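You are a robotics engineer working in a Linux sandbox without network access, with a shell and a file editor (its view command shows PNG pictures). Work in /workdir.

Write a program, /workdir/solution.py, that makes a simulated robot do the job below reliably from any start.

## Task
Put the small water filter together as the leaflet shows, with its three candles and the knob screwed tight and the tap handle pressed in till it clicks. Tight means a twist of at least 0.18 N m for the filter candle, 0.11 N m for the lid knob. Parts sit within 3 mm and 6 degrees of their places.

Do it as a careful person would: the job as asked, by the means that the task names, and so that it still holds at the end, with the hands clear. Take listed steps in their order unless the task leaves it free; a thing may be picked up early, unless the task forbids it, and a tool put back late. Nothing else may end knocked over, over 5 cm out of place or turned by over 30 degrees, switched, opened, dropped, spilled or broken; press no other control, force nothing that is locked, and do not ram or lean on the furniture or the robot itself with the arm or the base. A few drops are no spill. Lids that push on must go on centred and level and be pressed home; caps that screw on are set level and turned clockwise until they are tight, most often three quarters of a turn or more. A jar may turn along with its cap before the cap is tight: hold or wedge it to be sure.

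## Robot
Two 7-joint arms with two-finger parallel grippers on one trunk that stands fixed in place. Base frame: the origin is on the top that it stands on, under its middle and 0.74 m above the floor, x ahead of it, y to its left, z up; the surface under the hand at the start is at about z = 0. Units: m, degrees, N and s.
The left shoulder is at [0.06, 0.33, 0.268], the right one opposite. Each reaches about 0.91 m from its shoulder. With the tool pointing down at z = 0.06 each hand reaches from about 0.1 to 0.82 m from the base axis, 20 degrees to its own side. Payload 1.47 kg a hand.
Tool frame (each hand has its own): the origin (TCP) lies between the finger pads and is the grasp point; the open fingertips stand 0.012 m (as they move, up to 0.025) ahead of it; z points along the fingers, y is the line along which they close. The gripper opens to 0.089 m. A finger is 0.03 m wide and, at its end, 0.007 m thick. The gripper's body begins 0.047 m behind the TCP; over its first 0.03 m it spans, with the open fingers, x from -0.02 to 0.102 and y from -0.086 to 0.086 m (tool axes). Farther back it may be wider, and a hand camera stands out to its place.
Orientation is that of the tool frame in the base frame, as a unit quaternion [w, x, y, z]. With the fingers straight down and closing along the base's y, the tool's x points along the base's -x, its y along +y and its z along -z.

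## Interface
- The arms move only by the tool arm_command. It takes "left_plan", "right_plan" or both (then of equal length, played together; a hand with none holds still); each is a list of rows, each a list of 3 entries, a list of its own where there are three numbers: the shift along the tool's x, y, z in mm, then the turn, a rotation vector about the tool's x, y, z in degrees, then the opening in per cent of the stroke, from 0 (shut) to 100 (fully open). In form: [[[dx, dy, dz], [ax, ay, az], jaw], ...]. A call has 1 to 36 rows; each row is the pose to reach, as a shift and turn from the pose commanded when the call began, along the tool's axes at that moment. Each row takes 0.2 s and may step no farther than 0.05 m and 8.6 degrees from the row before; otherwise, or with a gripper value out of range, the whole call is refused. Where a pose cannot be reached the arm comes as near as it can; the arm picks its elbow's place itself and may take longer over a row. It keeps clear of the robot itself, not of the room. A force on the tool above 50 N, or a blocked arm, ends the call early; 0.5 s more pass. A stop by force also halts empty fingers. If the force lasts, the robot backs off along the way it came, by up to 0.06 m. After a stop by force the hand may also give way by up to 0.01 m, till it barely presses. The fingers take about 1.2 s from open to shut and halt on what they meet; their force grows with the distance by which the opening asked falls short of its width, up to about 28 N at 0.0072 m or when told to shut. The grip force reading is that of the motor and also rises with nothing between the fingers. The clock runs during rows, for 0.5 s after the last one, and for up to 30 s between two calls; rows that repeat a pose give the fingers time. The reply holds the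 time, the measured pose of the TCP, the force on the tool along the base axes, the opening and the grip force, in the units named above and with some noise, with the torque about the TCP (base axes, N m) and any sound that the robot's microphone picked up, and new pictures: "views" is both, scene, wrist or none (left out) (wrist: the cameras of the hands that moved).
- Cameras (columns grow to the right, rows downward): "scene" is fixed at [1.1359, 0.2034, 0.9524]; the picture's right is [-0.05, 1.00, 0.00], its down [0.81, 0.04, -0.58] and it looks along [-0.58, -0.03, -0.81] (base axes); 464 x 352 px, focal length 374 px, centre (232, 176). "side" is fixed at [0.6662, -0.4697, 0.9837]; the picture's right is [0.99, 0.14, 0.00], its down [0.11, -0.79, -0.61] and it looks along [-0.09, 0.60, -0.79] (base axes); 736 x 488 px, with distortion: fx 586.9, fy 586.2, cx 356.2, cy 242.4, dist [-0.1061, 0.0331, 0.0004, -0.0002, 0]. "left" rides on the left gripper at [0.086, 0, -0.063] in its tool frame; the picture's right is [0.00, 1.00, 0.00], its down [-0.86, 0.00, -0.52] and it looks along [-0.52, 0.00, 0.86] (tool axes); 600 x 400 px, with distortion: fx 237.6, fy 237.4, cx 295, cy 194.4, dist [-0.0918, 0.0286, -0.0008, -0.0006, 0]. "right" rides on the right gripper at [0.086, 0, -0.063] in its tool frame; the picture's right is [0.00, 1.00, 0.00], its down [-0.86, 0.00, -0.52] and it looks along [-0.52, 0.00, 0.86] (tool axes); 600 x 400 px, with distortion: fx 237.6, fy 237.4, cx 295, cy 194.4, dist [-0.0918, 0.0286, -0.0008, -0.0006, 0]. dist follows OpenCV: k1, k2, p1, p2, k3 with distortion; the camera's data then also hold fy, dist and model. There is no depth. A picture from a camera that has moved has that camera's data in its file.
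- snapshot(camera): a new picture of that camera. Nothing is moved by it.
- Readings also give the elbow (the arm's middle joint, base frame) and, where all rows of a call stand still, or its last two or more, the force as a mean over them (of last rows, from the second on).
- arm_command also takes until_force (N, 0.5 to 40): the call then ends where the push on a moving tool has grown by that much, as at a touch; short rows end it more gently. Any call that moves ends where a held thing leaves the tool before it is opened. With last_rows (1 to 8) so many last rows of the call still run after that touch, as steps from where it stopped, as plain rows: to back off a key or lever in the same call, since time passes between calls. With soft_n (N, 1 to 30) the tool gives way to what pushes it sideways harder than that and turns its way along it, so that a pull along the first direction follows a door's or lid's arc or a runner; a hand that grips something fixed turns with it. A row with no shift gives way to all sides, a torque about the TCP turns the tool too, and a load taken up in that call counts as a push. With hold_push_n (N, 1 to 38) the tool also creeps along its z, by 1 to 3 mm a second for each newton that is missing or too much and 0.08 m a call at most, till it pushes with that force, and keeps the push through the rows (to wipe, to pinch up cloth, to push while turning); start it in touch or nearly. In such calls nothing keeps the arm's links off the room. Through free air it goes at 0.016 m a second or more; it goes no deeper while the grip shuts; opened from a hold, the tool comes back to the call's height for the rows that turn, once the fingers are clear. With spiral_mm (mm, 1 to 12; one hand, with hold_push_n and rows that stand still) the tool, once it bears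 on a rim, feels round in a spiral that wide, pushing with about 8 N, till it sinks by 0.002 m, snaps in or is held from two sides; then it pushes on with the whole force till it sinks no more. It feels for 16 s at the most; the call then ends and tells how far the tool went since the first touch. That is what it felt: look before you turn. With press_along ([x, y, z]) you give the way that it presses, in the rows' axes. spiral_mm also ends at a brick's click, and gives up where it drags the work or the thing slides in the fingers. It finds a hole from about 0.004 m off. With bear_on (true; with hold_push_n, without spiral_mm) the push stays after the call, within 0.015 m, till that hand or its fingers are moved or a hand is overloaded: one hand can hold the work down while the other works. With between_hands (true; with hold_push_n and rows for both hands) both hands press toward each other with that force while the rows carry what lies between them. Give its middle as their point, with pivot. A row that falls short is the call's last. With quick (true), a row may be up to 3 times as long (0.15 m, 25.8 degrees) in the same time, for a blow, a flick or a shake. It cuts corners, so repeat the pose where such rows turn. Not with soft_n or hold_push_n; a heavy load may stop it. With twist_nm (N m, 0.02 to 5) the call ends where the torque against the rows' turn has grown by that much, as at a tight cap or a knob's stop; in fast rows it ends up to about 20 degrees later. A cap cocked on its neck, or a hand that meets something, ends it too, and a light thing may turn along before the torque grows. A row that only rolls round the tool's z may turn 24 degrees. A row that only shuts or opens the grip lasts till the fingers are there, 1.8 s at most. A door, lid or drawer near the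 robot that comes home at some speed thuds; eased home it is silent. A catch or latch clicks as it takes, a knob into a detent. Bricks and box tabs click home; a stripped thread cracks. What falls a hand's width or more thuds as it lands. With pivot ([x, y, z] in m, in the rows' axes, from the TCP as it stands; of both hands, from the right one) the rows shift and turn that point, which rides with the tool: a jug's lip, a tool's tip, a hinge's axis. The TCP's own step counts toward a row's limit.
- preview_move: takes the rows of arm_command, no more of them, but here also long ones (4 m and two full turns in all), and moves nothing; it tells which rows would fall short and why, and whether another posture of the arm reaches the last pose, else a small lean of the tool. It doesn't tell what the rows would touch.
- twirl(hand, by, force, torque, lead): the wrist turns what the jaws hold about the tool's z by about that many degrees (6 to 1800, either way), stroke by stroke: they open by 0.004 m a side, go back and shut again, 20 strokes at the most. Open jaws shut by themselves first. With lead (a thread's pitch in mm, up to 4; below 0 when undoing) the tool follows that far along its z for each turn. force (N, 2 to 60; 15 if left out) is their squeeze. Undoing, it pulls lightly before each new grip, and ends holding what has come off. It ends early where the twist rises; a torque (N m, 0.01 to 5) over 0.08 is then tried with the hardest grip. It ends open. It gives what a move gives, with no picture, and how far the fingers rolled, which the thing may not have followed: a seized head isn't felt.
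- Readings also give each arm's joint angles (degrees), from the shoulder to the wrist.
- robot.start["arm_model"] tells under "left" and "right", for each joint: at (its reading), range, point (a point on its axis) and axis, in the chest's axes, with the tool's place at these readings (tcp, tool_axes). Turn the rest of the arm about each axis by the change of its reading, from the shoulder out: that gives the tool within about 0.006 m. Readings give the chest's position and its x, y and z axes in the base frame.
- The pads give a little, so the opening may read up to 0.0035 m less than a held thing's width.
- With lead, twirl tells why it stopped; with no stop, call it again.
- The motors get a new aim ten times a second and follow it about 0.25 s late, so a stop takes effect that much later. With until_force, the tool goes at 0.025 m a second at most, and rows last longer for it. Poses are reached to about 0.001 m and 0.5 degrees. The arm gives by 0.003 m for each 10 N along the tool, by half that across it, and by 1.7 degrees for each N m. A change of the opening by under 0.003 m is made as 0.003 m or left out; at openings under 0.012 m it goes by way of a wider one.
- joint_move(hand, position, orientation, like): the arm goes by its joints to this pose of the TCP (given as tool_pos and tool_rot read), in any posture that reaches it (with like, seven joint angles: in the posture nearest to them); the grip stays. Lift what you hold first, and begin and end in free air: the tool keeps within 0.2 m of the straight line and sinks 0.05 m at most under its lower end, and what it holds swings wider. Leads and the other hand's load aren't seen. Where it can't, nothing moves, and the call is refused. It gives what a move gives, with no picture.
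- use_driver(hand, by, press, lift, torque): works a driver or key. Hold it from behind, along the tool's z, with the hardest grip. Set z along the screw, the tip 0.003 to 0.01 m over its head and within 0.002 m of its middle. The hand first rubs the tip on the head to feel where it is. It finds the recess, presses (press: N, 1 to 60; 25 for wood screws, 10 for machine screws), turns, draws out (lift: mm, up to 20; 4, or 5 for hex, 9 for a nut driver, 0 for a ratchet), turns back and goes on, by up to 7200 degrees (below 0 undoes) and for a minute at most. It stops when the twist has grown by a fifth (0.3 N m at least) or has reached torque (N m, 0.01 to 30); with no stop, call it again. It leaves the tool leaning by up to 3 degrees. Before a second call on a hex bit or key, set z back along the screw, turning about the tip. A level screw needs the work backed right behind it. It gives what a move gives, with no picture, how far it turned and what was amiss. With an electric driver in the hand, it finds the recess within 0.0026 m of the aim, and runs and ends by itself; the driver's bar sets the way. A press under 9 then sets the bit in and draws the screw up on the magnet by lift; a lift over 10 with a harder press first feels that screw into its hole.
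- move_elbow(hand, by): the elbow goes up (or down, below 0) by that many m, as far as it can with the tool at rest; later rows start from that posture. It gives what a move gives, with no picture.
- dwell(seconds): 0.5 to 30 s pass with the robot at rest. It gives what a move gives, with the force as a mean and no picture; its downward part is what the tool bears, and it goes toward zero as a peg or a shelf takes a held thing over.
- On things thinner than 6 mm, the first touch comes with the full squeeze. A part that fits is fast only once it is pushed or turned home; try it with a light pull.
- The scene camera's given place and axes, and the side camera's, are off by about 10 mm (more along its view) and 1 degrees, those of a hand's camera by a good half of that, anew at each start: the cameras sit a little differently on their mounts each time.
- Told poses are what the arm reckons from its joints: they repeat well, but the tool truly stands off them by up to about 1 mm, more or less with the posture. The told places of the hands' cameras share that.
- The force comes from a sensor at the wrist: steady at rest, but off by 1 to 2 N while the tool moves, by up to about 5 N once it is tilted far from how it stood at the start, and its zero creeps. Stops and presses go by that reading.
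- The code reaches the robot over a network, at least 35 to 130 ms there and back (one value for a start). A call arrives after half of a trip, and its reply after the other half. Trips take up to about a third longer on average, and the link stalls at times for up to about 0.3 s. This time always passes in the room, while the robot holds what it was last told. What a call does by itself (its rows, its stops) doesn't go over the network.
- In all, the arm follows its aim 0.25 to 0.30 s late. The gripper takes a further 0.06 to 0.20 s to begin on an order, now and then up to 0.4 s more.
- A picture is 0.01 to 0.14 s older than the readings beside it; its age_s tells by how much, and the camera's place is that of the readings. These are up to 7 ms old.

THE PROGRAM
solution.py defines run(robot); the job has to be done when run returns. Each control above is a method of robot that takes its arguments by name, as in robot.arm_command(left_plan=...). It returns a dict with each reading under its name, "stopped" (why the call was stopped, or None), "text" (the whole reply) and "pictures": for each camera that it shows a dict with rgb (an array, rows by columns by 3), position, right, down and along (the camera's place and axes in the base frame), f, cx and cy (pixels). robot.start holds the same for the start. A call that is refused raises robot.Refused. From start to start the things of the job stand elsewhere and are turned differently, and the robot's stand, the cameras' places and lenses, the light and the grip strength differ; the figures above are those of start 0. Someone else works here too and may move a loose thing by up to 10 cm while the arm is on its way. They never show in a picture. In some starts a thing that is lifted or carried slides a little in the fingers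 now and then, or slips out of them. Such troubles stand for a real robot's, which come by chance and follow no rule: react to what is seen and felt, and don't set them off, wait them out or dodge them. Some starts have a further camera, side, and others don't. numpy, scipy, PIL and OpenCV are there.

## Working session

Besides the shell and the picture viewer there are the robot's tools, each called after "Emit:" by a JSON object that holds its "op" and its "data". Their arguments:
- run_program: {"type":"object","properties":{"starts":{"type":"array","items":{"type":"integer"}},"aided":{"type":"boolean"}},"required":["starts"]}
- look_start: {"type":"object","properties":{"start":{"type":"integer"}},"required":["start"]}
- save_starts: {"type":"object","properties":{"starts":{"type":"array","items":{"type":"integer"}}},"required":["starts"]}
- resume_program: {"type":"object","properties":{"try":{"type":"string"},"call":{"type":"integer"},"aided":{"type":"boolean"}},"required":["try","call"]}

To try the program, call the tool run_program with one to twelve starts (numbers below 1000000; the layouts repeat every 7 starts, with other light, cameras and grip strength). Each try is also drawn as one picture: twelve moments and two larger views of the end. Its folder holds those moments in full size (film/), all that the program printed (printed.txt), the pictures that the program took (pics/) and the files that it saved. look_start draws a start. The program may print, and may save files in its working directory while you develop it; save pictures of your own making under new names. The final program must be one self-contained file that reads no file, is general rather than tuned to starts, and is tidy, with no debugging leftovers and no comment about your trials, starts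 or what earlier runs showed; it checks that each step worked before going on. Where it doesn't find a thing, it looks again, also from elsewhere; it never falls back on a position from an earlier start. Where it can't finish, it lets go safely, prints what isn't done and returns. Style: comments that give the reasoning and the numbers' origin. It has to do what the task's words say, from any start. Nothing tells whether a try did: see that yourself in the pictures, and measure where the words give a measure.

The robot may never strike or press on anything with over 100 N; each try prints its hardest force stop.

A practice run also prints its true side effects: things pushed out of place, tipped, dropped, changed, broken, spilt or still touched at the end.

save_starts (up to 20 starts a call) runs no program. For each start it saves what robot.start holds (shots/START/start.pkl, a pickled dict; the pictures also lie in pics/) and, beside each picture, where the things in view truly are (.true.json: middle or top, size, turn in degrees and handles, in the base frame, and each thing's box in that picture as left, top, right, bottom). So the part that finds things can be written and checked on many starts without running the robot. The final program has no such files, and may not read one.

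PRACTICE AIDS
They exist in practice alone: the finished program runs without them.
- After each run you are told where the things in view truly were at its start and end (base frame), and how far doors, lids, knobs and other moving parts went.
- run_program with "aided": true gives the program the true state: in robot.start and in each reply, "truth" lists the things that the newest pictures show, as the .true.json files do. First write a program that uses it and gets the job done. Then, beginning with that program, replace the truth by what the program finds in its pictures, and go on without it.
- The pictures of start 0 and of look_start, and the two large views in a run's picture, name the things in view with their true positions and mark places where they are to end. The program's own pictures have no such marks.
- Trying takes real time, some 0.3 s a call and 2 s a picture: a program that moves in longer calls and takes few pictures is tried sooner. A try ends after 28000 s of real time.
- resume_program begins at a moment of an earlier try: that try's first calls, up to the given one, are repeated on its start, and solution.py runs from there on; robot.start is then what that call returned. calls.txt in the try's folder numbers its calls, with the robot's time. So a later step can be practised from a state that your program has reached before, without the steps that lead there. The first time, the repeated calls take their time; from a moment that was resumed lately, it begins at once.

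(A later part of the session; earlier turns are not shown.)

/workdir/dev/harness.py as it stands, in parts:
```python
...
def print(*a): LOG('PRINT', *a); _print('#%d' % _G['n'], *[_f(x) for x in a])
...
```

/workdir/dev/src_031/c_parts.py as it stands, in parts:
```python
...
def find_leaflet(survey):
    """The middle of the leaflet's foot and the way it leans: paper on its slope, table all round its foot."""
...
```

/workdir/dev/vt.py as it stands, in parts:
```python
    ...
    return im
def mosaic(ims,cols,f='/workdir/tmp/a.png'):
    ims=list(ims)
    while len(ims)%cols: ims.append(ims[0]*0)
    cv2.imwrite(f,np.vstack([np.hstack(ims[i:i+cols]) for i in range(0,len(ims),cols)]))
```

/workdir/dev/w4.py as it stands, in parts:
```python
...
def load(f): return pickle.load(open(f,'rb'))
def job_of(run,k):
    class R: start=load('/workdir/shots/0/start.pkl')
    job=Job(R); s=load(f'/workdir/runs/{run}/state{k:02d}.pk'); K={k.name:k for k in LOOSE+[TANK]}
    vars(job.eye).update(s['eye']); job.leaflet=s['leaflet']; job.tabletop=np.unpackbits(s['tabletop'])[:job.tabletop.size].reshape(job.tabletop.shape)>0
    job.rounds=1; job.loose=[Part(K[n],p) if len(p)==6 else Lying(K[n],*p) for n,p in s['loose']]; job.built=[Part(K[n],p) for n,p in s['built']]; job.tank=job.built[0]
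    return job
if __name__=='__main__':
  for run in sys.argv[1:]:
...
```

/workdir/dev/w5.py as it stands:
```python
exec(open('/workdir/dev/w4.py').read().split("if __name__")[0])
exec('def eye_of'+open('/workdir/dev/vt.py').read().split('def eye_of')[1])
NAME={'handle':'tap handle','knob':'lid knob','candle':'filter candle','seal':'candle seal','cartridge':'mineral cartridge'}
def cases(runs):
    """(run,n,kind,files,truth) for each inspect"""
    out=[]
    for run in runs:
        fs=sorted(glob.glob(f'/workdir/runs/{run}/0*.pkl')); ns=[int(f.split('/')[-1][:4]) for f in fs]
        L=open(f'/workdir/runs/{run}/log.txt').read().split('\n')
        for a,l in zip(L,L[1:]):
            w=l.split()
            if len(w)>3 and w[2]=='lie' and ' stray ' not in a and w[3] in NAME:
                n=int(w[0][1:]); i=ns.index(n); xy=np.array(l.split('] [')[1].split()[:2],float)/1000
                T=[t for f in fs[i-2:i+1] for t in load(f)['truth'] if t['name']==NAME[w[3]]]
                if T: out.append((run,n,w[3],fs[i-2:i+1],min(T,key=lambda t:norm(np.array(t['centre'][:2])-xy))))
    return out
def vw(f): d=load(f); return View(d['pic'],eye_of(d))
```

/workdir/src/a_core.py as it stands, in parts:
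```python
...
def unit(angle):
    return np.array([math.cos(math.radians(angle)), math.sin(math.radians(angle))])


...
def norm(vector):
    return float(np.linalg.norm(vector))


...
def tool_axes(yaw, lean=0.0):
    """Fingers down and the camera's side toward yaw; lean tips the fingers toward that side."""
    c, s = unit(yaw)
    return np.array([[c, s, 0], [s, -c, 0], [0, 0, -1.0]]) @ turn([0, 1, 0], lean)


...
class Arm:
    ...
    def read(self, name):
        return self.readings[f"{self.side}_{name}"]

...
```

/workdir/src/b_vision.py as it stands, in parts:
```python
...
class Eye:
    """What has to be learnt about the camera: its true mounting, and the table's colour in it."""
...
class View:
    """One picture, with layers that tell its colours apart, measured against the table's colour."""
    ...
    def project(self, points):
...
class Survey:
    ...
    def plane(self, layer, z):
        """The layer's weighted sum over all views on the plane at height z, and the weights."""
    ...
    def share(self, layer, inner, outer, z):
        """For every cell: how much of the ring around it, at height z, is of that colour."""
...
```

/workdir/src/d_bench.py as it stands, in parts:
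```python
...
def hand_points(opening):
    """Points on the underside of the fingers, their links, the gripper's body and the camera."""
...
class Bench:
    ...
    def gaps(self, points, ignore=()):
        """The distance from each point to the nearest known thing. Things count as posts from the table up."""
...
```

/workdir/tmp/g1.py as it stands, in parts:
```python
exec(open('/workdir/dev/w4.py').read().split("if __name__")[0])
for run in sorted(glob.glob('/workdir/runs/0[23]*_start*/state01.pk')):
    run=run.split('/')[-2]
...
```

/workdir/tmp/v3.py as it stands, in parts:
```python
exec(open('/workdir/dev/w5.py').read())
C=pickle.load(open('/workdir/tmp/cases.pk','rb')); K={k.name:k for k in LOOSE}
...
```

```bash
cd /workdir; grep -h "lie \|hole\|found\|stray" runs/033_start4/log.txt | cut -c1-330 | sed 's/  */ /g'; echo; grep -h " lie seal\| lie knob" runs/033_start5/log.txt | cut -c1-250| sed 's/  */ /g'; python3 - <<'E'
import pickle,glob,numpy as np
np.set_printoptions(precision=1,suppress=True)
for run,n in (('033_start4',244),('033_start4',391),('033_start5',760),('033_start5',877),('033_start3',509)):
    f=glob.glob(f'runs/{run}/{n:04d}*.pkl')[0]; d=pickle.load(open(f,'rb'))
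    print(f,[(t['name'][:12],np.round(np.array(t['centre'])*1000),round(t['tilt'])) for t in d['truth'] if 'seal' in t['name'] or 'knob' in t['name']])
E
```

```text
#33 t51 found [('chamber', [371.0, -104.0], -1), ('gasket', [199.0, -3.0], -1), ('plate', [616.0, 308.0], -1), ('lid', [754.0, 173.0], -1), ('strainer', [199.0, -3.0], -1), ('cartridge', [584.0, 518.0], -1), ('candle', [718.0, 363.0], -1), ('candle', [484.0, 246.0], -1), ('candle', [645.0, 459.0], -1), ('seal', [645.0, -10.0], -
#185 t290 stray cartridge 0.99 [576.1 498.6] 4
#185 t290 lie cartridge [(-1, 0.84), (-1, 0.81), (-1, 0.77), (67, 0.7), (118, 0.76)] [575.1 511.8 17.5] [58.1 -1. ]
#185 t290 stray cartridge 0.99 [677.5 411.5] 4
#185 t290 lie cartridge [(-9, 0.59), (-14, 0.56), (-8, 0.52), (93, 0.55), (112, 0.53)] [680.3 413.7 15.3] [18. -9.4]
#185 t290 stray cartridge 0.92 [769.9 535.4] 3
#185 t290 lie cartridge [(1, 0.47), (0, 0.49), (0, 0.48), (90, 0.49), (114, 0.51)] [819.1 503.2 36.6] [-18. 113.7]
#185 t290 stray cartridge 0.91 [577.6 531.4] 4
#185 t290 lie cartridge [(1, 0.84), (0, 0.81), (-1, 0.77), (45, 0.71), (117, 0.76)] [575.4 511.5 17.4] [141.8 0.6]
#185 t290 stray cartridge 0.9 [680.2 625.4] 4
#185 t290 lie cartridge [(0, 0.53), (0, 0.51), (0, 0.5), (90, 0.53), (112, 0.51)] [702.9 647.5 17.5] [-80.1 -0. ]
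#185 t290 stray candle 0.99 [677.7 413.5] 4
#185 t290 lie candle [(0, 0.28), (0, 0.25), (0, 0.21), (90, 0.78)] [678.9 412. 19.5] [287.8 90.3]
#185 t290 stray seal 1 [706.1 111.1] 4
#185 t290 lie seal [(-2, 0.77), (-12, 0.76), (-3, 0.72), (96, 0.68)] [710.6 113.4 10.7] [43.6 -1.7]
#185 t290 stray seal 0.78 [634.2 0.1] 4
#185 t290 lie seal [(-1, 0.9), (4, 0.86), (-2, 0.83), (155, 0.8)] [645.2 -9.5 2.8] [81.7 -1.1]
#185 t290 stray seal 0.62 [561.8 111.3] 4
#185 t290 lie seal [(2, 0.82), (3, 0.78), (10, 0.75), (101, 0.67)] [576.2 115.5 4.1] [29.8 2.3]
#185 t290 stray knob 1 [553.8 138.5] 4
#185 t290 lie knob [(0, 0.43), (0, 0.43), (0, 0.4), (39, 0.42), (84, 0.39), (181, 0.42)] [557.6 138.9 14.1] [9.5 0. ]
#185 t290 stray knob 0.7 [520.8 27.5] 4
#185 t290 lie knob [(2, 0.43), (2, 0.45), (-2, 0.46), (41, 0.43), (83, 0.46), (179, 0.43)] [513. 13. 39.7] [49.6 -1.8]
#185 t290 stray knob 0.6 [494.5 49.1] 4
#185 t290 lie knob [(-2, 0.34), (0, 0.35), (0, 0.34), (39, 0.34), (84, 0.35), (180, 0.32)] [487. 31.9 26. ] [108.7 -0.1]
#185 t290 stray knob 0.58 [478.6 140. ] 4
#185 t290 lie knob [(0, 0.24), (0, 0.2), (0, 0.17), (40, 0.24), (84, 0.26), (180, 0.25)] [481.5 139.1 17.1] [230.4 84. ]
#185 t290 stray knob 0.55 [129. -26.9] 4
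#185 t290 lie knob [(0, 0.29), (0, 0.29), (0, 0.28), (39, 0.3), (84, 0.3), (180, 0.29)] [140.6 1.4 16.3] [11.4 39. ]
#185 t290 stray handle 0.92 [522.6 166.2] 4
#185 t290 lie handle [(0, 0.78), (1, 0.73), (-1, 0.71), (105, 0.46), (175, 0.63)] [523.5 164.7 24. ] [26.5 -0. ]
#185 t290 stray handle 0.68 [659.8 450.3] 4
#185 t290 lie handle [(-4, 0.68), (-5, 0.64), (-7, 0.61), (108, 0.47), (177, 0.68)] [665.1 446.4 23.2] [110.2 -4. ]
#185 t290 found [('chamber', [372.0, -105.0], -1), ('gasket', [199.0, -3.0], -1), ('plate', [616.0, 305.0], -1), ('lid', [754.0, 173.0], -1), ('strainer', [199.0, -2.0], -1), ('candle', [718.0, 362.0], -1), ('candle', [484.0, 246.0], -1), ('seal', [645.0, -10.0], -1), ('seal', [577.0, 115.0], -1), ('cartridge', [575.0, 512.0], 1
#204 t351 lie handle [(0, 0.77), (3, 0.72), (1, 0.69), (112, 0.45), (179, 0.6)] [523. 164.2 21.7] [31.2 0.1]
#224 t383 lie cartridge [(0, 0.93), (0, 0.9), (0, 0.86), (95, 0.69), (144, 0.79)] [574.5 510.3 18. ] [57.7 0.2]
#244 t420 lie seal [(0, 0.8), (-2, 0.8), (0, 0.76), (90, 0.64)] [710.1 113.4 11.4] [15.3 -0.4]
#264 t452 lie candle [(0, 0.28), (7, 0.25), (-6, 0.19), (90, 0.85)] [678.9 411.8 19.3] [287.7 89.9]
#307 t514 stray candle 0.94 [678.5 414.7] 4
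#307 t514 lie candle [(0, 0.28), (-2, 0.25), (0, 0.2), (90, 0.74)] [678.5 412.5 20. ] [-72.1 90. ]
#307 t514 stray seal 1 [706.1 111.1] 4
#307 t514 lie seal [(-4, 0.79), (0, 0.79), (0, 0.75), (91, 0.68)] [710.4 113.8 10. ] [14.8 -4. ]
#307 t514 stray seal 0.74 [636.6 1.7] 4
#307 t514 lie seal [(0, 0.92), (2, 0.88), (-4, 0.85), (144, 0.8)] [645.4 -9.5 2.9] [27. 0.2]
#307 t514 stray seal 0.65 [561.2 114.6] 4
#307 t514 lie seal [(1, 0.88), (5, 0.84), (5, 0.81), (91, 0.65)] [576.3 115.5 4. ] [13.6 0.5]
#307 t514 stray knob 1 [553.7 138.9] 4
#307 t514 lie knob [(0, 0.43), (0, 0.43), (0, 0.39), (39, 0.42), (84, 0.39), (180, 0.43)] [558.7 138.1 14. ] [ 1.5 -0. ]
#307 t514 stray knob 0.82 [519.4 27.9] 4
#307 t514 lie knob [(-1, 0.36), (-3, 0.42), (0, 0.44), (39, 0.37), (84, 0.37), (180, 0.34)] [512.9 13. 40.4] [45.5 -0.2]
#307 t514 stray knob 0.7 [492.7 50.9] 4
#307 t514 lie knob [(-1, 0.33), (0, 0.34), (0, 0.33), (39, 0.33), (84, 0.34), (180, 0.31)] [485.9 31.4 26.2] [90.8 0.1]
#307 t514 stray knob 0.59 [739.9 569.8] 2
#307 t514 lie knob [(0, 0.25), (0, 0.24), (0, 0.23), (44, 0.31), (84, 0.26), (180, 0.25)] [713. 617.5 12.8] [249.3 43.7]
#307 t514 stray knob 0.56 [140.8 -47.5] 3
#307 t514 lie knob [(0, 0.3), (0, 0.3), (0, 0.28), (39, 0.3), (84, 0.3), (180, 0.29)] [148.9 -34. 16.2] [-4.7 39. ]
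#307 t514 found [('chamber', [372.0, -105.0], -1), ('gasket', [199.0, -3.0], -1), ('plate', [616.0, 306.0], -1), ('lid', [754.0, 173.0], -1), ('strainer', [199.0, -2.0], -1), ('cartridge', [574.0, 511.0], -1), ('candle', [719.0, 362.0], -1), ('candle', [484.0, 246.0], -1), ('seal', [645.0, -10.0], -1), ('seal', [577.0, 115.0], -
#326 t574 lie candle [(-1, 0.27), (3, 0.25), (-18, 0.24), (91, 0.87)] [679.6 412.1 18.8] [287.6 91.3]
#362 t631 lie candle [(0, 0.28), (0, 0.24), (19, 0.27), (89, 0.89)] [416.8 330.7 19.8] [87. 89.4]
#391 t676 lie knob [(0, 0.65), (0, 0.61), (0, 0.57), (39, 0.64), (84, 0.61), (180, 0.65)] [557.5 138.5 14.2] [62.4 0. ]
#391 t676 hole 0.9788

#190 t300 lie seal [(0, 0.52), (2, 0.51), (23, 0.51), (92, 0.81)] [ 482. -168.8 12.8] [133.5 92.3]
#190 t300 lie seal [(-2, 0.91), (-1, 0.87), (-4, 0.83), (93, 0.64)] [647.8 -30.8 2.5] [78.8 -2. ]
#190 t300 lie seal [(1, 0.92), (-1, 0.88), (19, 0.8), (90, 0.66)] [598.3 110.1 3.2] [73.4 0.5]
#190 t300 lie knob [(0, 0.73), (1, 0.7), (1, 0.66), (39, 0.73), (45, 0.68), (181, 0.71)] [485.1 240.9 16.2] [88.3 39. ]
#456 t782 lie seal [(0, 0.48), (0, 0.47), (-29, 0.45), (91, 0.76)] [ 481.7 -169.5 14.5] [132.8 90.7]
#456 t782 lie seal [(-1, 0.92), (6, 0.88), (9, 0.85), (91, 0.65)] [598.7 110.8 2.4] [70.1 -1.1]
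#456 t782 lie seal [(2, 0.92), (-2, 0.88), (-1, 0.84), (93, 0.58)] [647.9 -31. 2.3] [-13.1 2.5]
#456 t782 lie seal [(-3, 0.92), (4, 0.88), (7, 0.84), (96, 0.63)] [598.6 110.5 2.3] [68.2 -2.6]
#456 t782 lie knob [(0, 0.7), (-2, 0.67), (0, 0.64), (39, 0.7), (79, 0.59), (180, 0.69)] [484.6 240.2 14. ] [48.4 0. ]
#456 t782 lie knob [(0, 0.39), (-1, 0.44), (0, 0.46), (39, 0.41), (78, 0.41), (179, 0.37)] [520.4 21.1 38. ] [64.2 0. ]
#456 t782 lie knob [(1, 0.33), (0, 0.34), (0, 0.33), (39, 0.34), (82, 0.34), (180, 0.31)] [491.8 33.1 26. ] [39.6 0. ]
#456 t782 lie knob [(0, 0.26), (0, 0.24), (0, 0.22), (39, 0.26), (84, 0.26), (180, 0.25)] [749.1 572.8 16.2] [275.6 39. ]
#456 t782 lie knob [(0, 0.25), (0, 0.24), (0, 0.22), (39, 0.26), (84, 0.26), (180, 0.25)] [769.3 553.8 16.2] [199.5 39. ]
#720 t1265 lie seal [(0, 0.49), (0, 0.48), (0, 0.45), (91, 0.93)] [ 481.5 -169.4 13.4] [133. 91.3]
#760 t1333 lie seal [(0, 0.81), (0, 0.8), (8, 0.75), (93, 0.61)] [545.5 -84.2 10.6] [31. 0.]
#877 t1528 lie knob [(0, 0.76), (1, 0.72), (11, 0.67), (35, 0.73), (89, 0.64), (180, 0.75)] [485. 239.2 14. ] [14.8 0. ]
runs/033_start4/0244_06.pkl [('candle seal', array([645., -10.,   4.]), 0), ('candle seal', array([577., 114.,   4.]), 0), ('candle seal', array([710., 113.,  13.]), 40), ('lid knob', array([558., 140.,  16.]), 84)]
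runs/033_start4/0391_12.pkl [('candle seal', array([645., -10.,   4.]), 0), ('candle seal', array([577., 114.,   4.]), 0), ('candle seal', array([710., 113.,  13.]), 40), ('lid knob', array([558., 140.,  16.]), 84)]
runs/033_start5/0760_06.pkl [('candle seal', array([546., -83.,  13.]), 45), ('candle seal', array([598., 110.,   4.]), 0), ('candle seal', array([647., -31.,   4.]), 0), ('lid knob', array([485., 239.,  11.]), 0)]
runs/033_start5/0877_12.pkl [('candle seal', array([546., -83.,  13.]), 45), ('candle seal', array([598., 110.,   4.]), 0), ('candle seal', array([647., -31.,   4.]), 0), ('lid knob', array([485., 239.,  11.]), 0)]
runs/033_start3/0509_12.pkl [('candle seal', array([637.,  30.,   4.]), 0), ('candle seal', array([616., 149.,   4.]), 0), ('candle seal', array([647., 110.,   4.]), 0), ('lid knob', array([502., 252.,  11.]), 0)]
```

```bash
cd /workdir; cat > tmp/p1.py <<'E'
exec(open('/workdir/dev/w5.py').read())
def crops(run,n,name,half=36,k=4):
    fs=sorted(glob.glob(f'/workdir/runs/{run}/0*.pkl')); ns=[int(f.split('/')[-1][:4]) for f in fs]; i=ns.index(n); out=[]
    for f in fs[i-3:i+1]:
        d=load(f); v=vw(f); T=[t for t in d['truth'] if name in t['name']]; t=max(T,key=lambda t:t['tilt'])
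        u=v.project(np.array(t['centre'])).astype(int); im=cv2.copyMakeBorder(d['pic']['rgb'],half,half,half,half,0)
        out.append(cv2.resize(im[u[1]:u[1]+2*half,u[0]:u[0]+2*half],None,fx=k,fy=k,interpolation=cv2.INTER_CUBIC))
    print(t)
    return np.hstack(out)
if __name__=='__main__':
  im=np.vstack([crops('033_start4',244,'seal'),crops('033_start5',760,'seal'),crops('033_start4',391,'knob')])
  cv2.imwrite('/workdir/tmp/a.png',im[...,::-1])
E
python3 tmp/p1.py
```

```text
{'name': 'candle seal', 'centre': [0.71, 0.113, 0.013], 'size': [0.03, 0.029, 0.008], 'yaw': -49.0, 'tilt': 40, 'foot_top_z': [-0.002, 0.027]}
{'name': 'candle seal', 'centre': [0.546, -0.083, 0.013], 'size': [0.03, 0.029, 0.008], 'yaw': 175.0, 'tilt': 45, 'foot_top_z': [-0.004, 0.03]}
{'name': 'lid knob', 'centre': [0.558, 0.14, 0.016], 'size': [0.034, 0.034, 0.022], 'yaw': -14.0, 'tilt': 84, 'foot_top_z': [-0.007, 0.039]}
```

View /workdir/tmp/a.png

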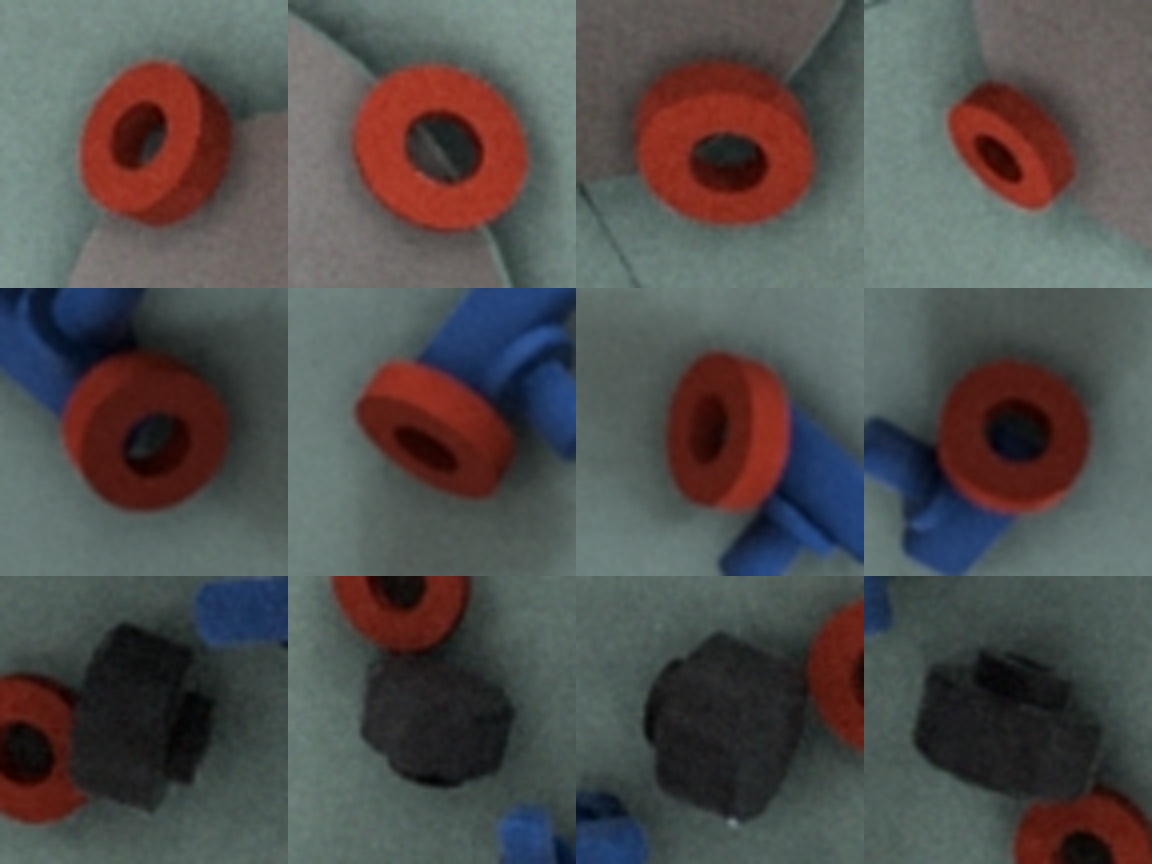

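```bash
cd /workdir; cat > tmp/p2.py <<'E'
exec(open('/workdir/dev/w5.py').read())
def crops(run,n,name,half=36,k=3):
    fs=sorted(glob.glob(f'/workdir/runs/{run}/0*.pkl')); ns=[int(f.split('/')[-1][:4]) for f in fs]; i=ns.index(n); out=[]
    for f in fs[i-3:i+1]:
        d=load(f); v=vw(f); T=[t for t in d['truth'] if name in t['name']]; t=max(T,key=lambda t:t['tilt'])
        u=v.project(np.array(t['centre'])).astype(int); row=[]
        L=v.layers
        for im in (d['pic']['rgb'],np.dstack([L['dull'],L['black'],L['grey']])*255):
            im=cv2.copyMakeBorder(im.astype(np.uint8),half,half,half,half,0)
            row.append(cv2.resize(im[u[1]:u[1]+2*half,u[0]:u[0]+2*half],None,fx=k,fy=k,interpolation=cv2.INTER_CUBIC))
        out.append(np.vstack(row))
    return np.hstack(out)
im=np.vstack([crops('033_start4',391,'knob'),crops('033_start5',877,'knob')])
cv2.imwrite('/workdir/tmp/a.png',im[...,::-1])
E
python3 tmp/p2.py
```

```text
(no output)
```

View /workdir/tmp/a.png

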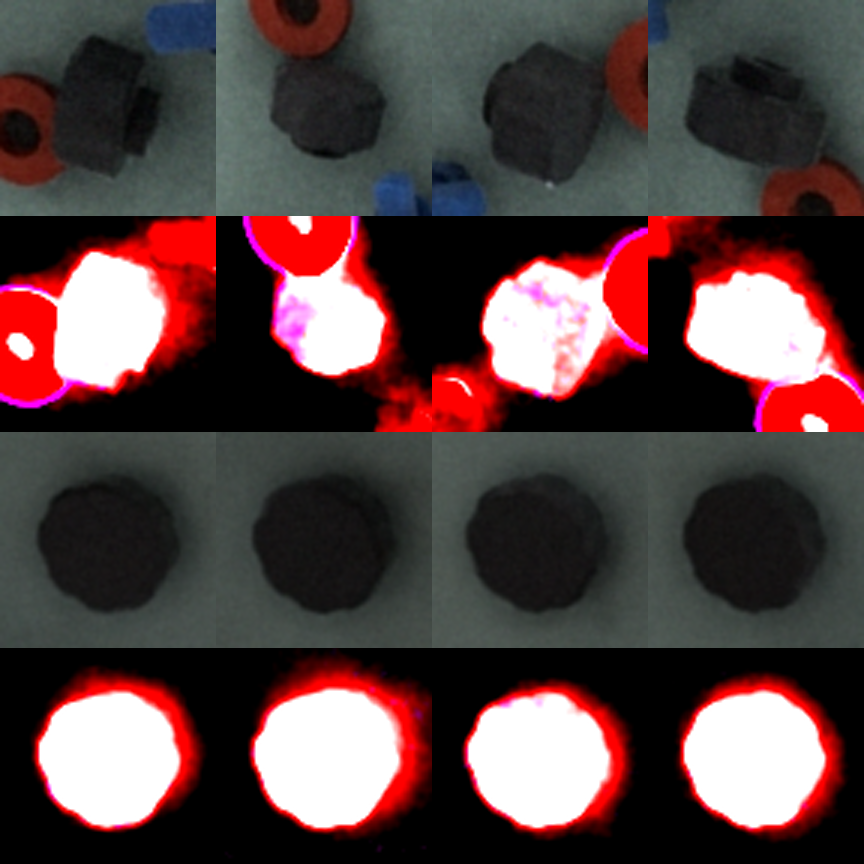

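```bash
cd /workdir; grep "^#7[3-6][0-9] " runs/033_start1/moves.txt | cut -c1-170 | head -32; python3 - <<'E'
import pickle,glob,numpy as np
np.set_printoptions(precision=1,suppress=True)
for f in sorted(glob.glob('runs/033_start1/07[4-6]*.pkl')):
    d=pickle.load(open(f,'rb'))
    print(f,[(t['name'][:12],np.round(np.array(t['centre'])*1000),round(t['tilt'])) for t in d['truth'] if t['centre'][1]<.03 and t['centre'][0]>.4])
E
```

```text
#730 t1216.9 arm_command l  [572.  169.   74.6] o50.8 g0.0 F[1.0, 0.4, 0.6] M[-0.08, 0.1, 0.07] j7 0.5  
#731 t1219.3 arm_command l {'until_force': 4} [571.8 169.5  30.4] o50.8 g0.2 F[1.3, 0.5, 0.5] M[-0.08, 0.13, 0.08] j7 0.7  
#732 t1220.7 arm_command l  [571.8 169.5  30.5] o38.9 g28.1 F[1.0, 0.5, 0.6] M[-0.12, 0.07, 0.07] j7 0.7  
#733 t1222.0 arm_command l  [571.2 169.3 139.8] o38.9 g27.5 F[1.0, 0.4, -0.6] M[-0.07, 0.12, 0.08] j7 0.5  
#734 t1223.8 arm_command l  [570.6 169.5 337.4] o38.9 g28.0 F[1.0, 0.4, -0.6] M[-0.07, 0.16, 0.0] j7 1.1  
#735 t1226.7 joint_move l  [ 487.9 -106.3  337.2] o38.9 g28.5 F[0.5, 0.4, -0.5] M[-0.04, 0.12, 0.0] j7 -90.7  
#736 t1229.2 arm_command l  [ 488.2 -104.7  150.3] o38.9 g28.0 F[1.2, 0.6, -0.6] M[-0.01, 0.04, -0.04] j7 -122.5  
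#737 t1230.5 arm_command l  [ 487.1 -107.3   66.1] o38.9 g27.6 F[0.9, 0.2, -0.8] M[-0.01, 0.04, -0.05] j7 -128.4  
#738 t1231.6 dwell l  [ 487.  -107.3   65.8] o38.9 g28.0 F[1.1, 0.6, -0.6] M[-0.02, 0.04, -0.04] j7 -128.4  
#739 t1232.3 arm_command l  [ 488.  -105.9   65.8] o38.9 g28.2 F[1.1, 0.1, -0.4] M[0.04, 0.02, -0.09] j7 -128.5  
#740 t1233.1 arm_command l  [ 487.9 -106.    65.8] o38.9 g28.8 F[1.1, 0.2, -0.3] M[0.04, 0.01, -0.09] j7 -128.5  
#741 t1234.2 dwell l  [ 487.9 -106.    65.8] o38.9 g28.6 F[1.1, 0.2, -0.5] M[0.02, 0.03, -0.08] j7 -128.5  
#743 t1235.3 arm_command l {'until_force': 3} [ 488.4 -106.3   62. ] o38.9 g28.2 F[1.2, -0.4, 1.4] M[0.06, -0.02, -0.08] j7 -128.7 stopped in row 1 (left hand): UF 
#744 t1236.3 arm_command l  [ 488.4 -106.2   61.9] o50.0 g0.0 F[0.9, -0.1, 0.7] M[0.08, 0.0, -0.09] j7 -128.7  
#745 t1237.8 arm_command l  [ 487.5 -106.6  171.4] o50.0 g0.1 F[1.0, 0.4, 0.6] M[0.02, 0.02, -0.04] j7 -120.8  
#746 t1240.3 arm_command l  [ 489.2 -107.   315.7] o50.0 g0.0 F[1.1, 0.6, 0.5] M[-0.11, 0.18, 0.0] j7 -89.8  
#747 t1242.0 joint_move l  [499.4 -44.5 315.2] o50.0 g0.0 F[0.5, 0.4, 0.3] M[-0.06, 0.08, 0.01] j7 -138.8  
#748 t1243.3 arm_command l  [498.1 -44.  244.3] o50.0 g0.0 F[1.0, 0.3, 0.6] M[-0.06, 0.15, 0.0] j7 -138.3  
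#749 t1244.3 dwell l  [498.2 -43.9 244.8] o50.0 g0.1 F[1.1, 0.7, 0.8] M[-0.11, 0.18, 0.01] j7 -138.3  
#751 t1245.6 arm_command l  [498.6 -44.1 314.4] o49.6 g0.1 F[0.7, 0.1, 0.7] M[-0.03, 0.11, 0.02] j7 -138.4  
#752 t1248.3 joint_move l  [410.6 -94.8 315.6] o50.0 g0.2 F[1.1, 0.5, 1.0] M[-0.08, 0.17, 0.01] j7 -40.5  
#753 t1249.5 arm_command l  [410.8 -95.3 244.2] o50.0 g0.1 F[0.9, 0.6, 0.8] M[-0.1, 0.14, 0.01] j7 -40.4  
#754 t1250.5 dwell l  [410.7 -95.3 244.5] o50.0 g0.0 F[0.9, 0.5, 0.8] M[-0.09, 0.14, 0.01] j7 -40.4  
#756 t1251.8 arm_command l  [410.3 -94.8 314.5] o50.0 g0.0 F[0.8, 0.4, 0.5] M[-0.07, 0.13, 0.01] j7 -40.6  
#757 t1254.3 joint_move l  [ 452.1 -171.5  315.3] o50.0 g0.2 F[0.7, 0.7, 0.7] M[-0.12, 0.11, 0.0] j7 50.0  
#758 t1255.7 arm_command l  [ 461.3 -183.3  244.4] o50.0 g0.0 F[1.1, 0.4, 0.8] M[-0.06, 0.16, 0.0] j7 50.0  
#759 t1256.7 dwell l  [ 461.2 -183.4  244.8] o50.0 g0.1 F[1.0, 0.4, 1.0] M[-0.07, 0.16, 0.01] j7 50.0  
#761 t1258.0 arm_command l  [ 451.5 -171.8  314.1] o49.6 g0.0 F[0.9, 0.6, 0.4] M[-0.1, 0.14, 0.01] j7 50.5  
#762 t1260.4 joint_move l  [ 520.1 -105.   315.8] o50.0 g0.1 F[0.7, 0.2, 1.0] M[-0.05, 0.1, 0.01] j7 133.6  
#763 t1261.7 arm_command l  [ 546.1 -129.   243.3] o50.0 g0.0 F[0.4, 0.3, 0.6] M[-0.06, 0.06, 0.01] j7 133.5  
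#764 t1262.8 dwell l  [ 546.4 -128.7  244.1] o50.0 g0.2 F[0.5, 0.4, 0.7] M[-0.07, 0.07, 0.0] j7 133.5  
#766 t1267.0 dwell l  [ 546.4 -128.7  244.1] o50.0 g0.1 F[0.5, 0.1, 0.7] M[-0.03, 0.08, 0.0] j7 133.5  
runs/033_start1/0742_07down.pkl [('candle seal', array([648.,  -2.,   4.]), 0), ('tap handle', array([ 481., -116.,   11.]), 110), ('filter candl', array([ 480., -113.,   68.]), 1)]
runs/033_start1/0750_07.pkl [('candle seal', array([648.,  -2.,   4.]), 0), ('tap handle', array([ 482., -132.,   11.]), 110), ('filter candl', array([507., -54.,  20.]), 90)]
runs/033_start1/0755_07.pkl [('candle seal', array([648.,  -2.,   4.]), 0), ('tap handle', array([ 482., -132.,   11.]), 110), ('filter candl', array([507., -54.,  20.]), 90)]
runs/033_start1/0760_07.pkl [('candle seal', array([648.,  -2.,   4.]), 0), ('tap handle', array([ 482., -132.,   11.]), 110), ('filter candl', array([507., -54.,  20.]), 90)]
runs/033_start1/0765_07.pkl [('candle seal', array([648.,  -2.,   4.]), 0), ('tap handle', array([ 482., -132.,   11.]), 110), ('filter candl', array([507., -54.,  20.]), 90)]
runs/033_start1/0767_07trouble.pkl [('candle seal', array([648.,  -2.,   4.]), 0), ('tap handle', array([ 482., -132.,   11.]), 110), ('filter candl', array([507., -54.,  20.]), 90)]
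```

```bash
cd /workdir; for a in "4 26[89]\|^#27[0-3]" "4 36[6-9]\|^#37[01]" "3 20[89]\|^#21[0-2]" "1 92[2-6]"; do set -- $a; grep "^#$2 " runs/033_start$1/moves.txt | cut -c1-200; echo; done;  python3 - <<'E'
import pickle,glob,numpy as np
np.set_printoptions(precision=1,suppress=True)
for run,n,k in (('4',264,'candle'),('4',362,'candle'),('3',204,'handle'),('1',918,'knob')):
    f=glob.glob(f'runs/033_start{run}/{n:04d}*.pkl')[0]
    d=pickle.load(open(f,'rb')); T=d['truth']; c=max([t for t in T if t['name'].endswith(k)],key=lambda t:t['tilt'])
    print(f,[(t['name'][:12],np.round(np.array(t['centre'])*1000),round(t['tilt']),t['yaw']) for t in T if np.linalg.norm(np.array(t['centre'][:2])-c['centre'][:2])<.16])
E
grep -h "^#264 .* lie\|^#362 .* lie" runs/033_start4/log.txt;grep -h "^#204 .* lie" runs/033_start3/log.txt; grep -h "^#918 .* lie" runs/033_start1/log.txt
```

```text
#268 t462.4 arm_command l  [683.8 395.4  74.2] o50.4 g0.1 F[0.2, -0.1, 0.0] M[0.02, 0.03, -0.03] j7 120.0  
#269 t463.4 dwell l  [684.  395.3  74.6] o50.4 g0.1 F[-0.1, -0.3, 0.2] M[0.04, 0.0, -0.05] j7 119.9  
#270 t464.2 arm_command l  [684.8 394.4  74.5] o50.4 g0.0 F[0.3, -0.1, 0.3] M[0.02, 0.04, -0.03] j7 120.0  
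#271 t465.0 arm_command l  [684.8 394.5  74.3] o50.4 g0.1 F[0.0, -0.4, 0.1] M[0.07, 0.01, -0.05] j7 120.2  
#272 t466.6 arm_command l {'until_force': 4} [685.1 395.4  58.7] o50.4 g0.1 F[0.3, 0.2, 1.1] M[0.02, 0.0, -0.01] j7 120.8 stopped in row 2 (left hand): UF 
#273 t467.7 dwell l  [685.  395.2  58.8] o50.4 g0.0 F[0.2, 0.7, 1.2] M[-0.04, -0.01, 0.0] j7 120.8  

#366 t639.6 arm_command l  [418.  349.5  75. ] o50.1 g0.1 F[0.1, -0.5, 0.2] M[0.06, -0.01, 0.04] j7 34.0  
#367 t640.6 dwell l  [417.8 349.5  75.4] o50.1 g0.0 F[-0.1, -0.3, 0.0] M[0.02, -0.03, 0.06] j7 34.2  
#368 t641.4 arm_command l  [417.9 349.5  75.4] o50.1 g0.1 F[-0.1, -0.3, 0.2] M[0.04, -0.03, 0.06] j7 34.2  
#369 t642.2 arm_command l  [417.1 350.2  75.2] o50.1 g0.0 F[0.0, -0.2, 0.1] M[0.03, -0.02, 0.05] j7 34.1  
#370 t643.7 arm_command l {'until_force': 4} [418.3 351.1  60.8] o50.1 g0.1 F[0.2, -0.4, 0.0] M[0.03, 0.0, 0.03] j7 31.9 stopped in row 1 (left hand): UF 
#371 t645.1 arm_command l  [417.7 351.  171.1] o50.1 g0.1 F[0.1, -0.5, -0.2] M[0.03, -0.01, 0.04] j7 47.0  

#208 t364.4 dwell l  [416.2 213.   94.5] o46.8 g0.1 F[0.0, -0.1, 0.1] M[0.02, -0.01, 0.01] j7 -140.4  
#209 t365.2 arm_command l  [417.8 213.   94.7] o46.8 g0.0 F[0.0, 0.1, 0.1] M[0.0, -0.01, 0.02] j7 -140.7  
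#210 t366.0 arm_command l  [417.5 212.8  94.5] o46.8 g0.1 F[-0.1, 0.2, 0.1] M[-0.01, -0.02, 0.02] j7 -140.5  
#211 t369.4 arm_command l {'until_force': 4} [417.  212.8  34.9] o46.8 g0.1 F[-0.3, -0.1, 0.5] M[0.02, -0.03, 0.02] j7 -147.9 stopped in row 2 (left hand): UF 
#212 t370.5 dwell l  [417.2 212.7  35.1] o46.8 g0.1 F[-0.5, 0.0, 0.6] M[0.01, -0.07, 0.03] j7 -147.9  

#922 t1530.7 dwell l  [352.  147.8 165.8] o44.3 g0.1 F[1.1, 0.4, 1.1] M[0.04, 0.13, -0.07] j7 77.7  
#923 t1531.5 arm_command l  [350.9 147.4 165.8] o44.3 g0.1 F[0.6, 0.3, 1.3] M[0.06, 0.07, -0.03] j7 77.1  
#924 t1532.3 arm_command l  [351.1 147.5 165.4] o44.3 g0.1 F[1.1, 0.6, 1.1] M[0.01, 0.13, -0.05] j7 77.1  
#925 t1533.7 arm_command l {'until_force': 4} [351.6 147.8 154.8] o44.3 g0.2 F[0.2, 1.9, 2.4] M[0.06, 0.12, -0.03] j7 75.3 stopped in row 1 (left hand): UF 
#926 t1534.8 dwell l  [351.8 147.6 155. ] o44.3 g0.0 F[0.1, 1.6, 2.6] M[0.08, 0.12, -0.04] j7 75.3  

runs/033_start4/0264_07.pkl [('mineral cart', array([575., 510.,  49.]), 0, 112.0), ('candle plate', array([616., 305.,  17.]), 0, 135.0), ('filter candl', array([719., 362.,  43.]), 0, 139.0), ('filter candl', array([680., 411.,  20.]), 91, 17.0)]
runs/033_start4/0362_07.pkl [('filter candl', array([417., 330.,  20.]), 91, 176.0), ('filter candl', array([485., 245.,  43.]), 0, -74.0)]
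runs/033_start3/0204_03.pkl [('small filter', array([457.,  75.,  68.]), 0, 57.0), ('tap handle', array([415., 211.,  11.]), 110, 38.0), ('filter candl', array([431., 273.,  43.]), 0, -35.0), ('lid knob', array([502., 252.,  11.]), 0, 178.0)]
runs/033_start1/0918_12.pkl [('small filter', array([424.,  50.,  68.]), 0, 65.0), ('filter candl', array([452., 246.,  43.]), 0, -20.0), ('lid knob', array([349., 143.,  16.]), 84, 26.0)]
#264 t452 lie candle [(0, 0.28), (7, 0.25), (-6, 0.19), (90, 0.85)] [678.9 411.8  19.3] [287.7  89.9]
#362 t631 lie candle [(0, 0.28), (0, 0.24), (19, 0.27), (89, 0.89)] [416.8 330.7  19.8] [87.  89.4]
#204 t351 lie handle [(1, 0.54), (0, 0.6), (-7, 0.57), (113, 0.85), (192, 0.67)] [418.5 206.5   5.8] [308.2 112.7]
#918 t1522 lie knob [(0, 0.56), (-1, 0.53), (0, 0.45), (39, 0.55), (84, 0.53), (180, 0.56)] [350.2 141.4  14. ] [54.4  0. ]
```

```bash
cd /workdir; cat > tmp/k3.py <<'E'
exec(open('/workdir/dev/w5.py').read())
for run,k,n in (('033_start4',7,372),('033_start4',7,274),('033_start3',3,213)):
    job=job_of(run,k); fs=sorted(glob.glob(f'/workdir/runs/{run}/0*.pkl'))
    f=min(fs,key=lambda f:abs(int(f.split('/')[-1][:4])-n)); d=load(f); s=d['state']
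    print(f,'leaflet',job.leaflet, s['left_tool_pos'],s['left_tool_rot'],s['left_joint angles'])
    print([(t['name'][:12],np.round(np.array(t['centre'])*1000).tolist(),round(t['tilt']),t['yaw']) for t in d['truth']])
E
python3 tmp/k3.py; ls runs/033_start4/ | grep "^03[67]\|^027"; ls runs/033_start4/film; grep "^#36[2-6] " runs/033_start4/moves.txt | cut -c1-150
```

```text
/workdir/runs/033_start4/0376_12.pkl leaflet [array([0.4, 0.5]), 135] [0.5741, 0.2208, 0.1379] [0.0, -0.205, 0.979, -0.003] [-5.6, 17.0, 18.8, 111.8, -6.5, 52.1, -139.9]
[('small filter', [446.0, 65.0, 68.0], 0, 51.0), ('mineral cart', [575.0, 510.0, 49.0], 0, 112.0), ('candle plate', [616.0, 305.0, 17.0], 0, 135.0), ('candle seal', [645.0, -10.0, 4.0], 0, 67.0), ('candle seal', [577.0, 114.0, 4.0], 0, -39.0), ('candle seal', [710.0, 113.0, 13.0], 40, -49.0), ('large gasket', [198.0, -4.0, 29.0], 0, -25.0), ('upper chambe', [371.0, -105.0, 58.0], 0, -46.0), ('strainer', [198.0, -4.0, 12.0], 0, -25.0), ('small filter', [755.0, 172.0, 22.0], 0, -149.0), ('tap handle', [523.0, 164.0, 18.0], 0, -63.0), ('filter candl', [719.0, 362.0, 43.0], 0, 138.0), ('filter candl', [417.0, 330.0, 20.0], 91, 176.0), ('filter candl', [485.0, 245.0, 43.0], 0, -74.0), ('lid knob', [558.0, 140.0, 16.0], 84, -14.0), ('water filter', [379.0, 543.0, 133.0], 0, 46.0)]
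/workdir/runs/033_start4/0274_07trouble.pkl leaflet [array([0.4, 0.5]), 135] [0.685, 0.3952, 0.0588] [-0.206, 0.568, 0.782, 0.153] [9.4, 51.2, -9.4, 71.9, -21.8, 69.7, 120.8]
[('small filter', [446.0, 65.0, 68.0], 0, 51.0), ('mineral cart', [575.0, 510.0, 49.0], 0, 112.0), ('candle plate', [616.0, 305.0, 17.0], 0, 135.0), ('candle seal', [645.0, -10.0, 4.0], 0, 67.0), ('candle seal', [577.0, 114.0, 4.0], 0, -39.0), ('candle seal', [710.0, 113.0, 13.0], 40, -49.0), ('large gasket', [198.0, -4.0, 29.0], 0, -25.0), ('upper chambe', [371.0, -105.0, 58.0], 0, -46.0), ('strainer', [198.0, -4.0, 12.0], 0, -25.0), ('small filter', [755.0, 172.0, 22.0], 0, -149.0), ('tap handle', [523.0, 164.0, 18.0], 0, -63.0), ('filter candl', [719.0, 362.0, 43.0], 0, 139.0), ('filter candl', [680.0, 411.0, 20.0], 91, 16.0), ('filter candl', [485.0, 245.0, 43.0], 0, -74.0), ('lid knob', [558.0, 140.0, 16.0], 84, -14.0), ('water filter', [379.0, 543.0, 133.0], 0, 46.0)]
/workdir/runs/033_start3/0213_03trouble.pkl leaflet [array([0.5, 0.4]), 141] [0.4172, 0.2127, 0.0351] [-0.122, -0.327, 0.936, -0.045] [35.6, 11.0, -22.1, 139.6, 24.4, 42.1, -147.9]
[('small filter', [457.0, 75.0, 68.0], 0, 57.0), ('mineral cart', [625.0, 453.0, 49.0], 0, 146.0), ('candle plate', [603.0, 306.0, 17.0], 0, 134.0), ('candle seal', [637.0, 30.0, 4.0], 0, 25.0), ('candle seal', [616.0, 149.0, 4.0], 0, -45.0), ('candle seal', [647.0, 110.0, 4.0], 0, 133.0), ('large gasket', [221.0, 29.0, 29.0], 0, -25.0), ('upper chambe', [386.0, -156.0, 58.0], 0, -55.0), ('strainer', [221.0, 29.0, 12.0], 0, -25.0), ('small filter', [736.0, 191.0, 22.0], 0, -130.0), ('tap handle', [415.0, 211.0, 11.0], 110, 38.0), ('filter candl', [545.0, 441.0, 43.0], 0, 141.0), ('filter candl', [753.0, 368.0, 20.0], 90, 102.0), ('filter candl', [431.0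, 273.0, 43.0], 0, -35.0), ('lid knob', [502.0, 252.0, 11.0], 0, 178.0), ('water filter', [395.0, 513.0, 133.0], 0, 50.0)]
0274_07trouble.pkl
0362_07.pkl
0376_12.pkl
00_0s.png
01_28s.png
02_74s.png
03_97s.png
04_122s.png
05_153s.png
06_202s.png
07_258s.png
08_344s.png
09_429s.png
10_579s.png
11_682s.png
#363 t635.0 arm_command l  [477.4 367.8 314.5] o50.1 g0.0 F[0.0, 0.0, -0.1] M[0.02, 0.0, 0.0] j7 129.7  
#364 t636.6 joint_move l  [417.5 350.2 314.9] o50.1 g0.1 F[0.0, -0.2, 0.2] M[0.04, 0.0, 0.0] j7 83.5  
#365 t638.4 arm_command l  [417.9 350.1 149.7] o50.1 g0.1 F[0.0, -0.4, -0.2] M[0.03, -0.01, 0.04] j7 44.0  
#366 t639.6 arm_command l  [418.  349.5  75. ] o50.1 g0.1 F[0.1, -0.5, 0.2] M[0.06, -0.01, 0.04] j7 34.0  
```

```bash
cd /workdir; cat > tmp/k3.py <<'E'
exec(open('/workdir/dev/w5.py').read())
job=job_of('033_start4',7); print(job.leaflet[0]*1000,job.leaflet[1])
d=load('/workdir/runs/033_start4/0376_12.pkl'); print([t for t in d['truth'] if 'water filter' in t['name'] and 'small' not in t['name']])
for z in (.03,.0608):
  rot=tool_axes(87,-38); pos=np.array([.417,.35,z]); P=pos+hand_points(.05)@rot.T; job.loose=[]; g=job.gaps(P); i=g.argmin(); print(g[i]*1000,P[i]*1000, P[-6:-3]*1000)
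E
python3 tmp/k3.py
```

```text
[441.1 471. ] 135
[{'name': 'water filter leaflet', 'centre': [0.379, 0.543, 0.133], 'size': [0.42, 0.193, 0.265], 'yaw': 46.0, 'tilt': 0, 'foot_top_z': [0.0, 0.265]}]
-20.83858446425879 [398.5 474.8   9.6] [[398.5 474.8   9.6]
 [423.5 473.5   9.6]
 [448.4 472.1   9.6]]
-2.7061415414150236 [398.5 474.8  40.4] [[398.5 474.8  40.4]
 [423.5 473.5  40.4]
 [448.4 472.1  40.4]]
```

View /workdir/runs/033_start4/film/10_579s.png

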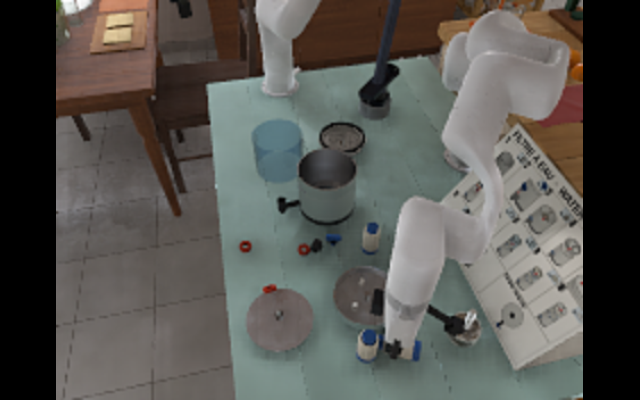

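```bash
cd /workdir; cat > tmp/k3.py <<'E'
exec(open('/workdir/dev/w5.py').read())
for run in sorted(glob.glob('/workdir/runs/03[0-3]_start*')):
    out=[]
    for f in sorted(glob.glob(run+'/state*.pk')):
        l=load(f)['leaflet']; s=l and f"{np.round(l[0]*1000)} {l[1]}"
        if not out or out[-1][1]!=s: out.append((f[-5:-3],s))
    T=[t for f in sorted(glob.glob(run+'/00*.pkl'))[:8] for t in load(f)['truth'] or [] if 'leaflet' in t['name']]
    print(run[-12:],out[1:], T and (np.round((np.array(T[0]['centre'][:2])-.0965*unit(T[0]['yaw']+90))*1000),T[0]['yaw']+90))
E
python3 tmp/k3.py
```

```text
s/030_start1 [('01', '[474. 417.] 135')] (array([474., 415.]), 136.0)
s/030_start3 [('01', '[471. 450.] 141')] (array([469., 451.]), 140.0)
s/030_start4 [('01', '[441. 468.] 135')] (array([448., 476.]), 136.0)
s/030_start5 [('01', '[ 622. -100.] 315')] (array([467., 424.]), 132.0)
/031_start14 [('01', '[477. 465.] 144')] (array([479., 467.]), 145.0)
/031_start16 [('01', '[462. 417.] 141')] (array([458., 418.]), 141.0)
/031_start17 [('01', '[471. 450.] 141'), ('08', '[468. 450.] 138')] (array([469., 451.]), 140.0)
/031_start18 [('01', '[441. 468.] 135')] (array([448., 476.]), 136.0)
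s/032_start1 [('01', '[474. 417.] 135'), ('03', '[660. -60.] 315'), ('04', '[475. 434.] 138')] (array([474., 415.]), 136.0)
s/032_start3 [('01', '[474. 450.] 141'), ('03', '[459. 441.] 138'), ('04', '[474. 450.] 141'), ('07', '[705. -15.] 315'), ('08', '[474. 456.] 141')] (array([469., 451.]), 140.0)
s/032_start4 [('01', '[441. 468.] 135'), ('03', '[663. -57.] 315'), ('04', '[723.   3.] 315')] (array([448., 476.]), 136.0)
s/032_start5 [('01', '[ 622. -100.] 315'), ('03', '[ 609. -111.] 315'), ('04', '[462. 449.] 135'), ('08', '[462. 432.] 135')] (array([467., 424.]), 132.0)
s/033_start1 [('01', '[474. 417.] 135'), ('03', '[474. 414.] 135'), ('04', '[474. 420.] 135'), ('08', '[471. 408.] 135')] (array([474., 415.]), 136.0)
s/033_start3 [('01', '[471. 450.] 141'), ('03', '[471. 447.] 141'), ('04', '[705. -15.] 315'), ('08', '[471. 447.] 141')] (array([469., 451.]), 140.0)
s/033_start4 [('01', '[441. 468.] 135'), ('03', '[441. 471.] 135'), ('08', '[660. -60.] 315')] (array([448., 476.]), 136.0)
s/033_start5 [('01', '[460. 426.] 132'), ('03', '[462. 423.] 132'), ('04', '[460. 426.] 132')] (array([467., 424.]), 132.0)
```

```bash
cd /workdir; cat > tmp/l1.py <<'E'
exec(open('/workdir/dev/w5.py').read())
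def surveys(pat='/workdir/runs/0[23]*_start*'):
    """all sets of ten survey pictures"""
    for run in sorted(glob.glob(pat)):
        if run[14:]<'028' or not glob.glob(run+'/state01.pk'): continue
        eye=Eye.__new__(Eye); vars(eye).update(load(run+'/state01.pk')['eye'])
        fs=sorted(glob.glob(run+'/0*.pkl')); ns=[int(f.split('/')[-1][:4]) for f in fs]
        found=[int(l.split()[0][1:]) for l in open(run+'/log.txt') if ' found [' in l]
        for n in found:
            if n in ns: i=ns.index(n); yield run[14:],n,eye,fs[i-9:i+1]
if __name__=='__main__':
  ims=[]
  for run,n,eye,fs in surveys('/workdir/runs/033_start[45]'):
    if len(ims)>=4: break
    if run[-1]=='4' and n!=307 or n>500: continue
    S=Survey([View(load(f)['pic'],eye) for f in fs])
    im=np.dstack([S.share('pale',0,.006,.086),S.share('table',0,.006,0),np.clip(S.plane('table',0)[1],0,1)*.4])
    ims.append(im); print(run,n,find_leaflet(S))
  cv2.imwrite('/workdir/tmp/a.png',(np.hstack(ims)[...,::-1]*255).clip(0,255))
E
python3 tmp/l1.py
```

```text
033_start4 307 (0.9568806886672974, array([ 0.7, -0.1]), 315)
033_start5 33 (0.9523733854293823, array([0.5, 0.4]), 132)
033_start5 190 (0.9783812165260315, array([0.5, 0.4]), 132)
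033_start5 456 (0.964523434638977, array([0.5, 0.4]), 132)[ WARN:0@20.269] global loadsave.cpp:1063 imwrite_ Unsupported depth image for selected encoder is fallbacked to CV_8U.
```

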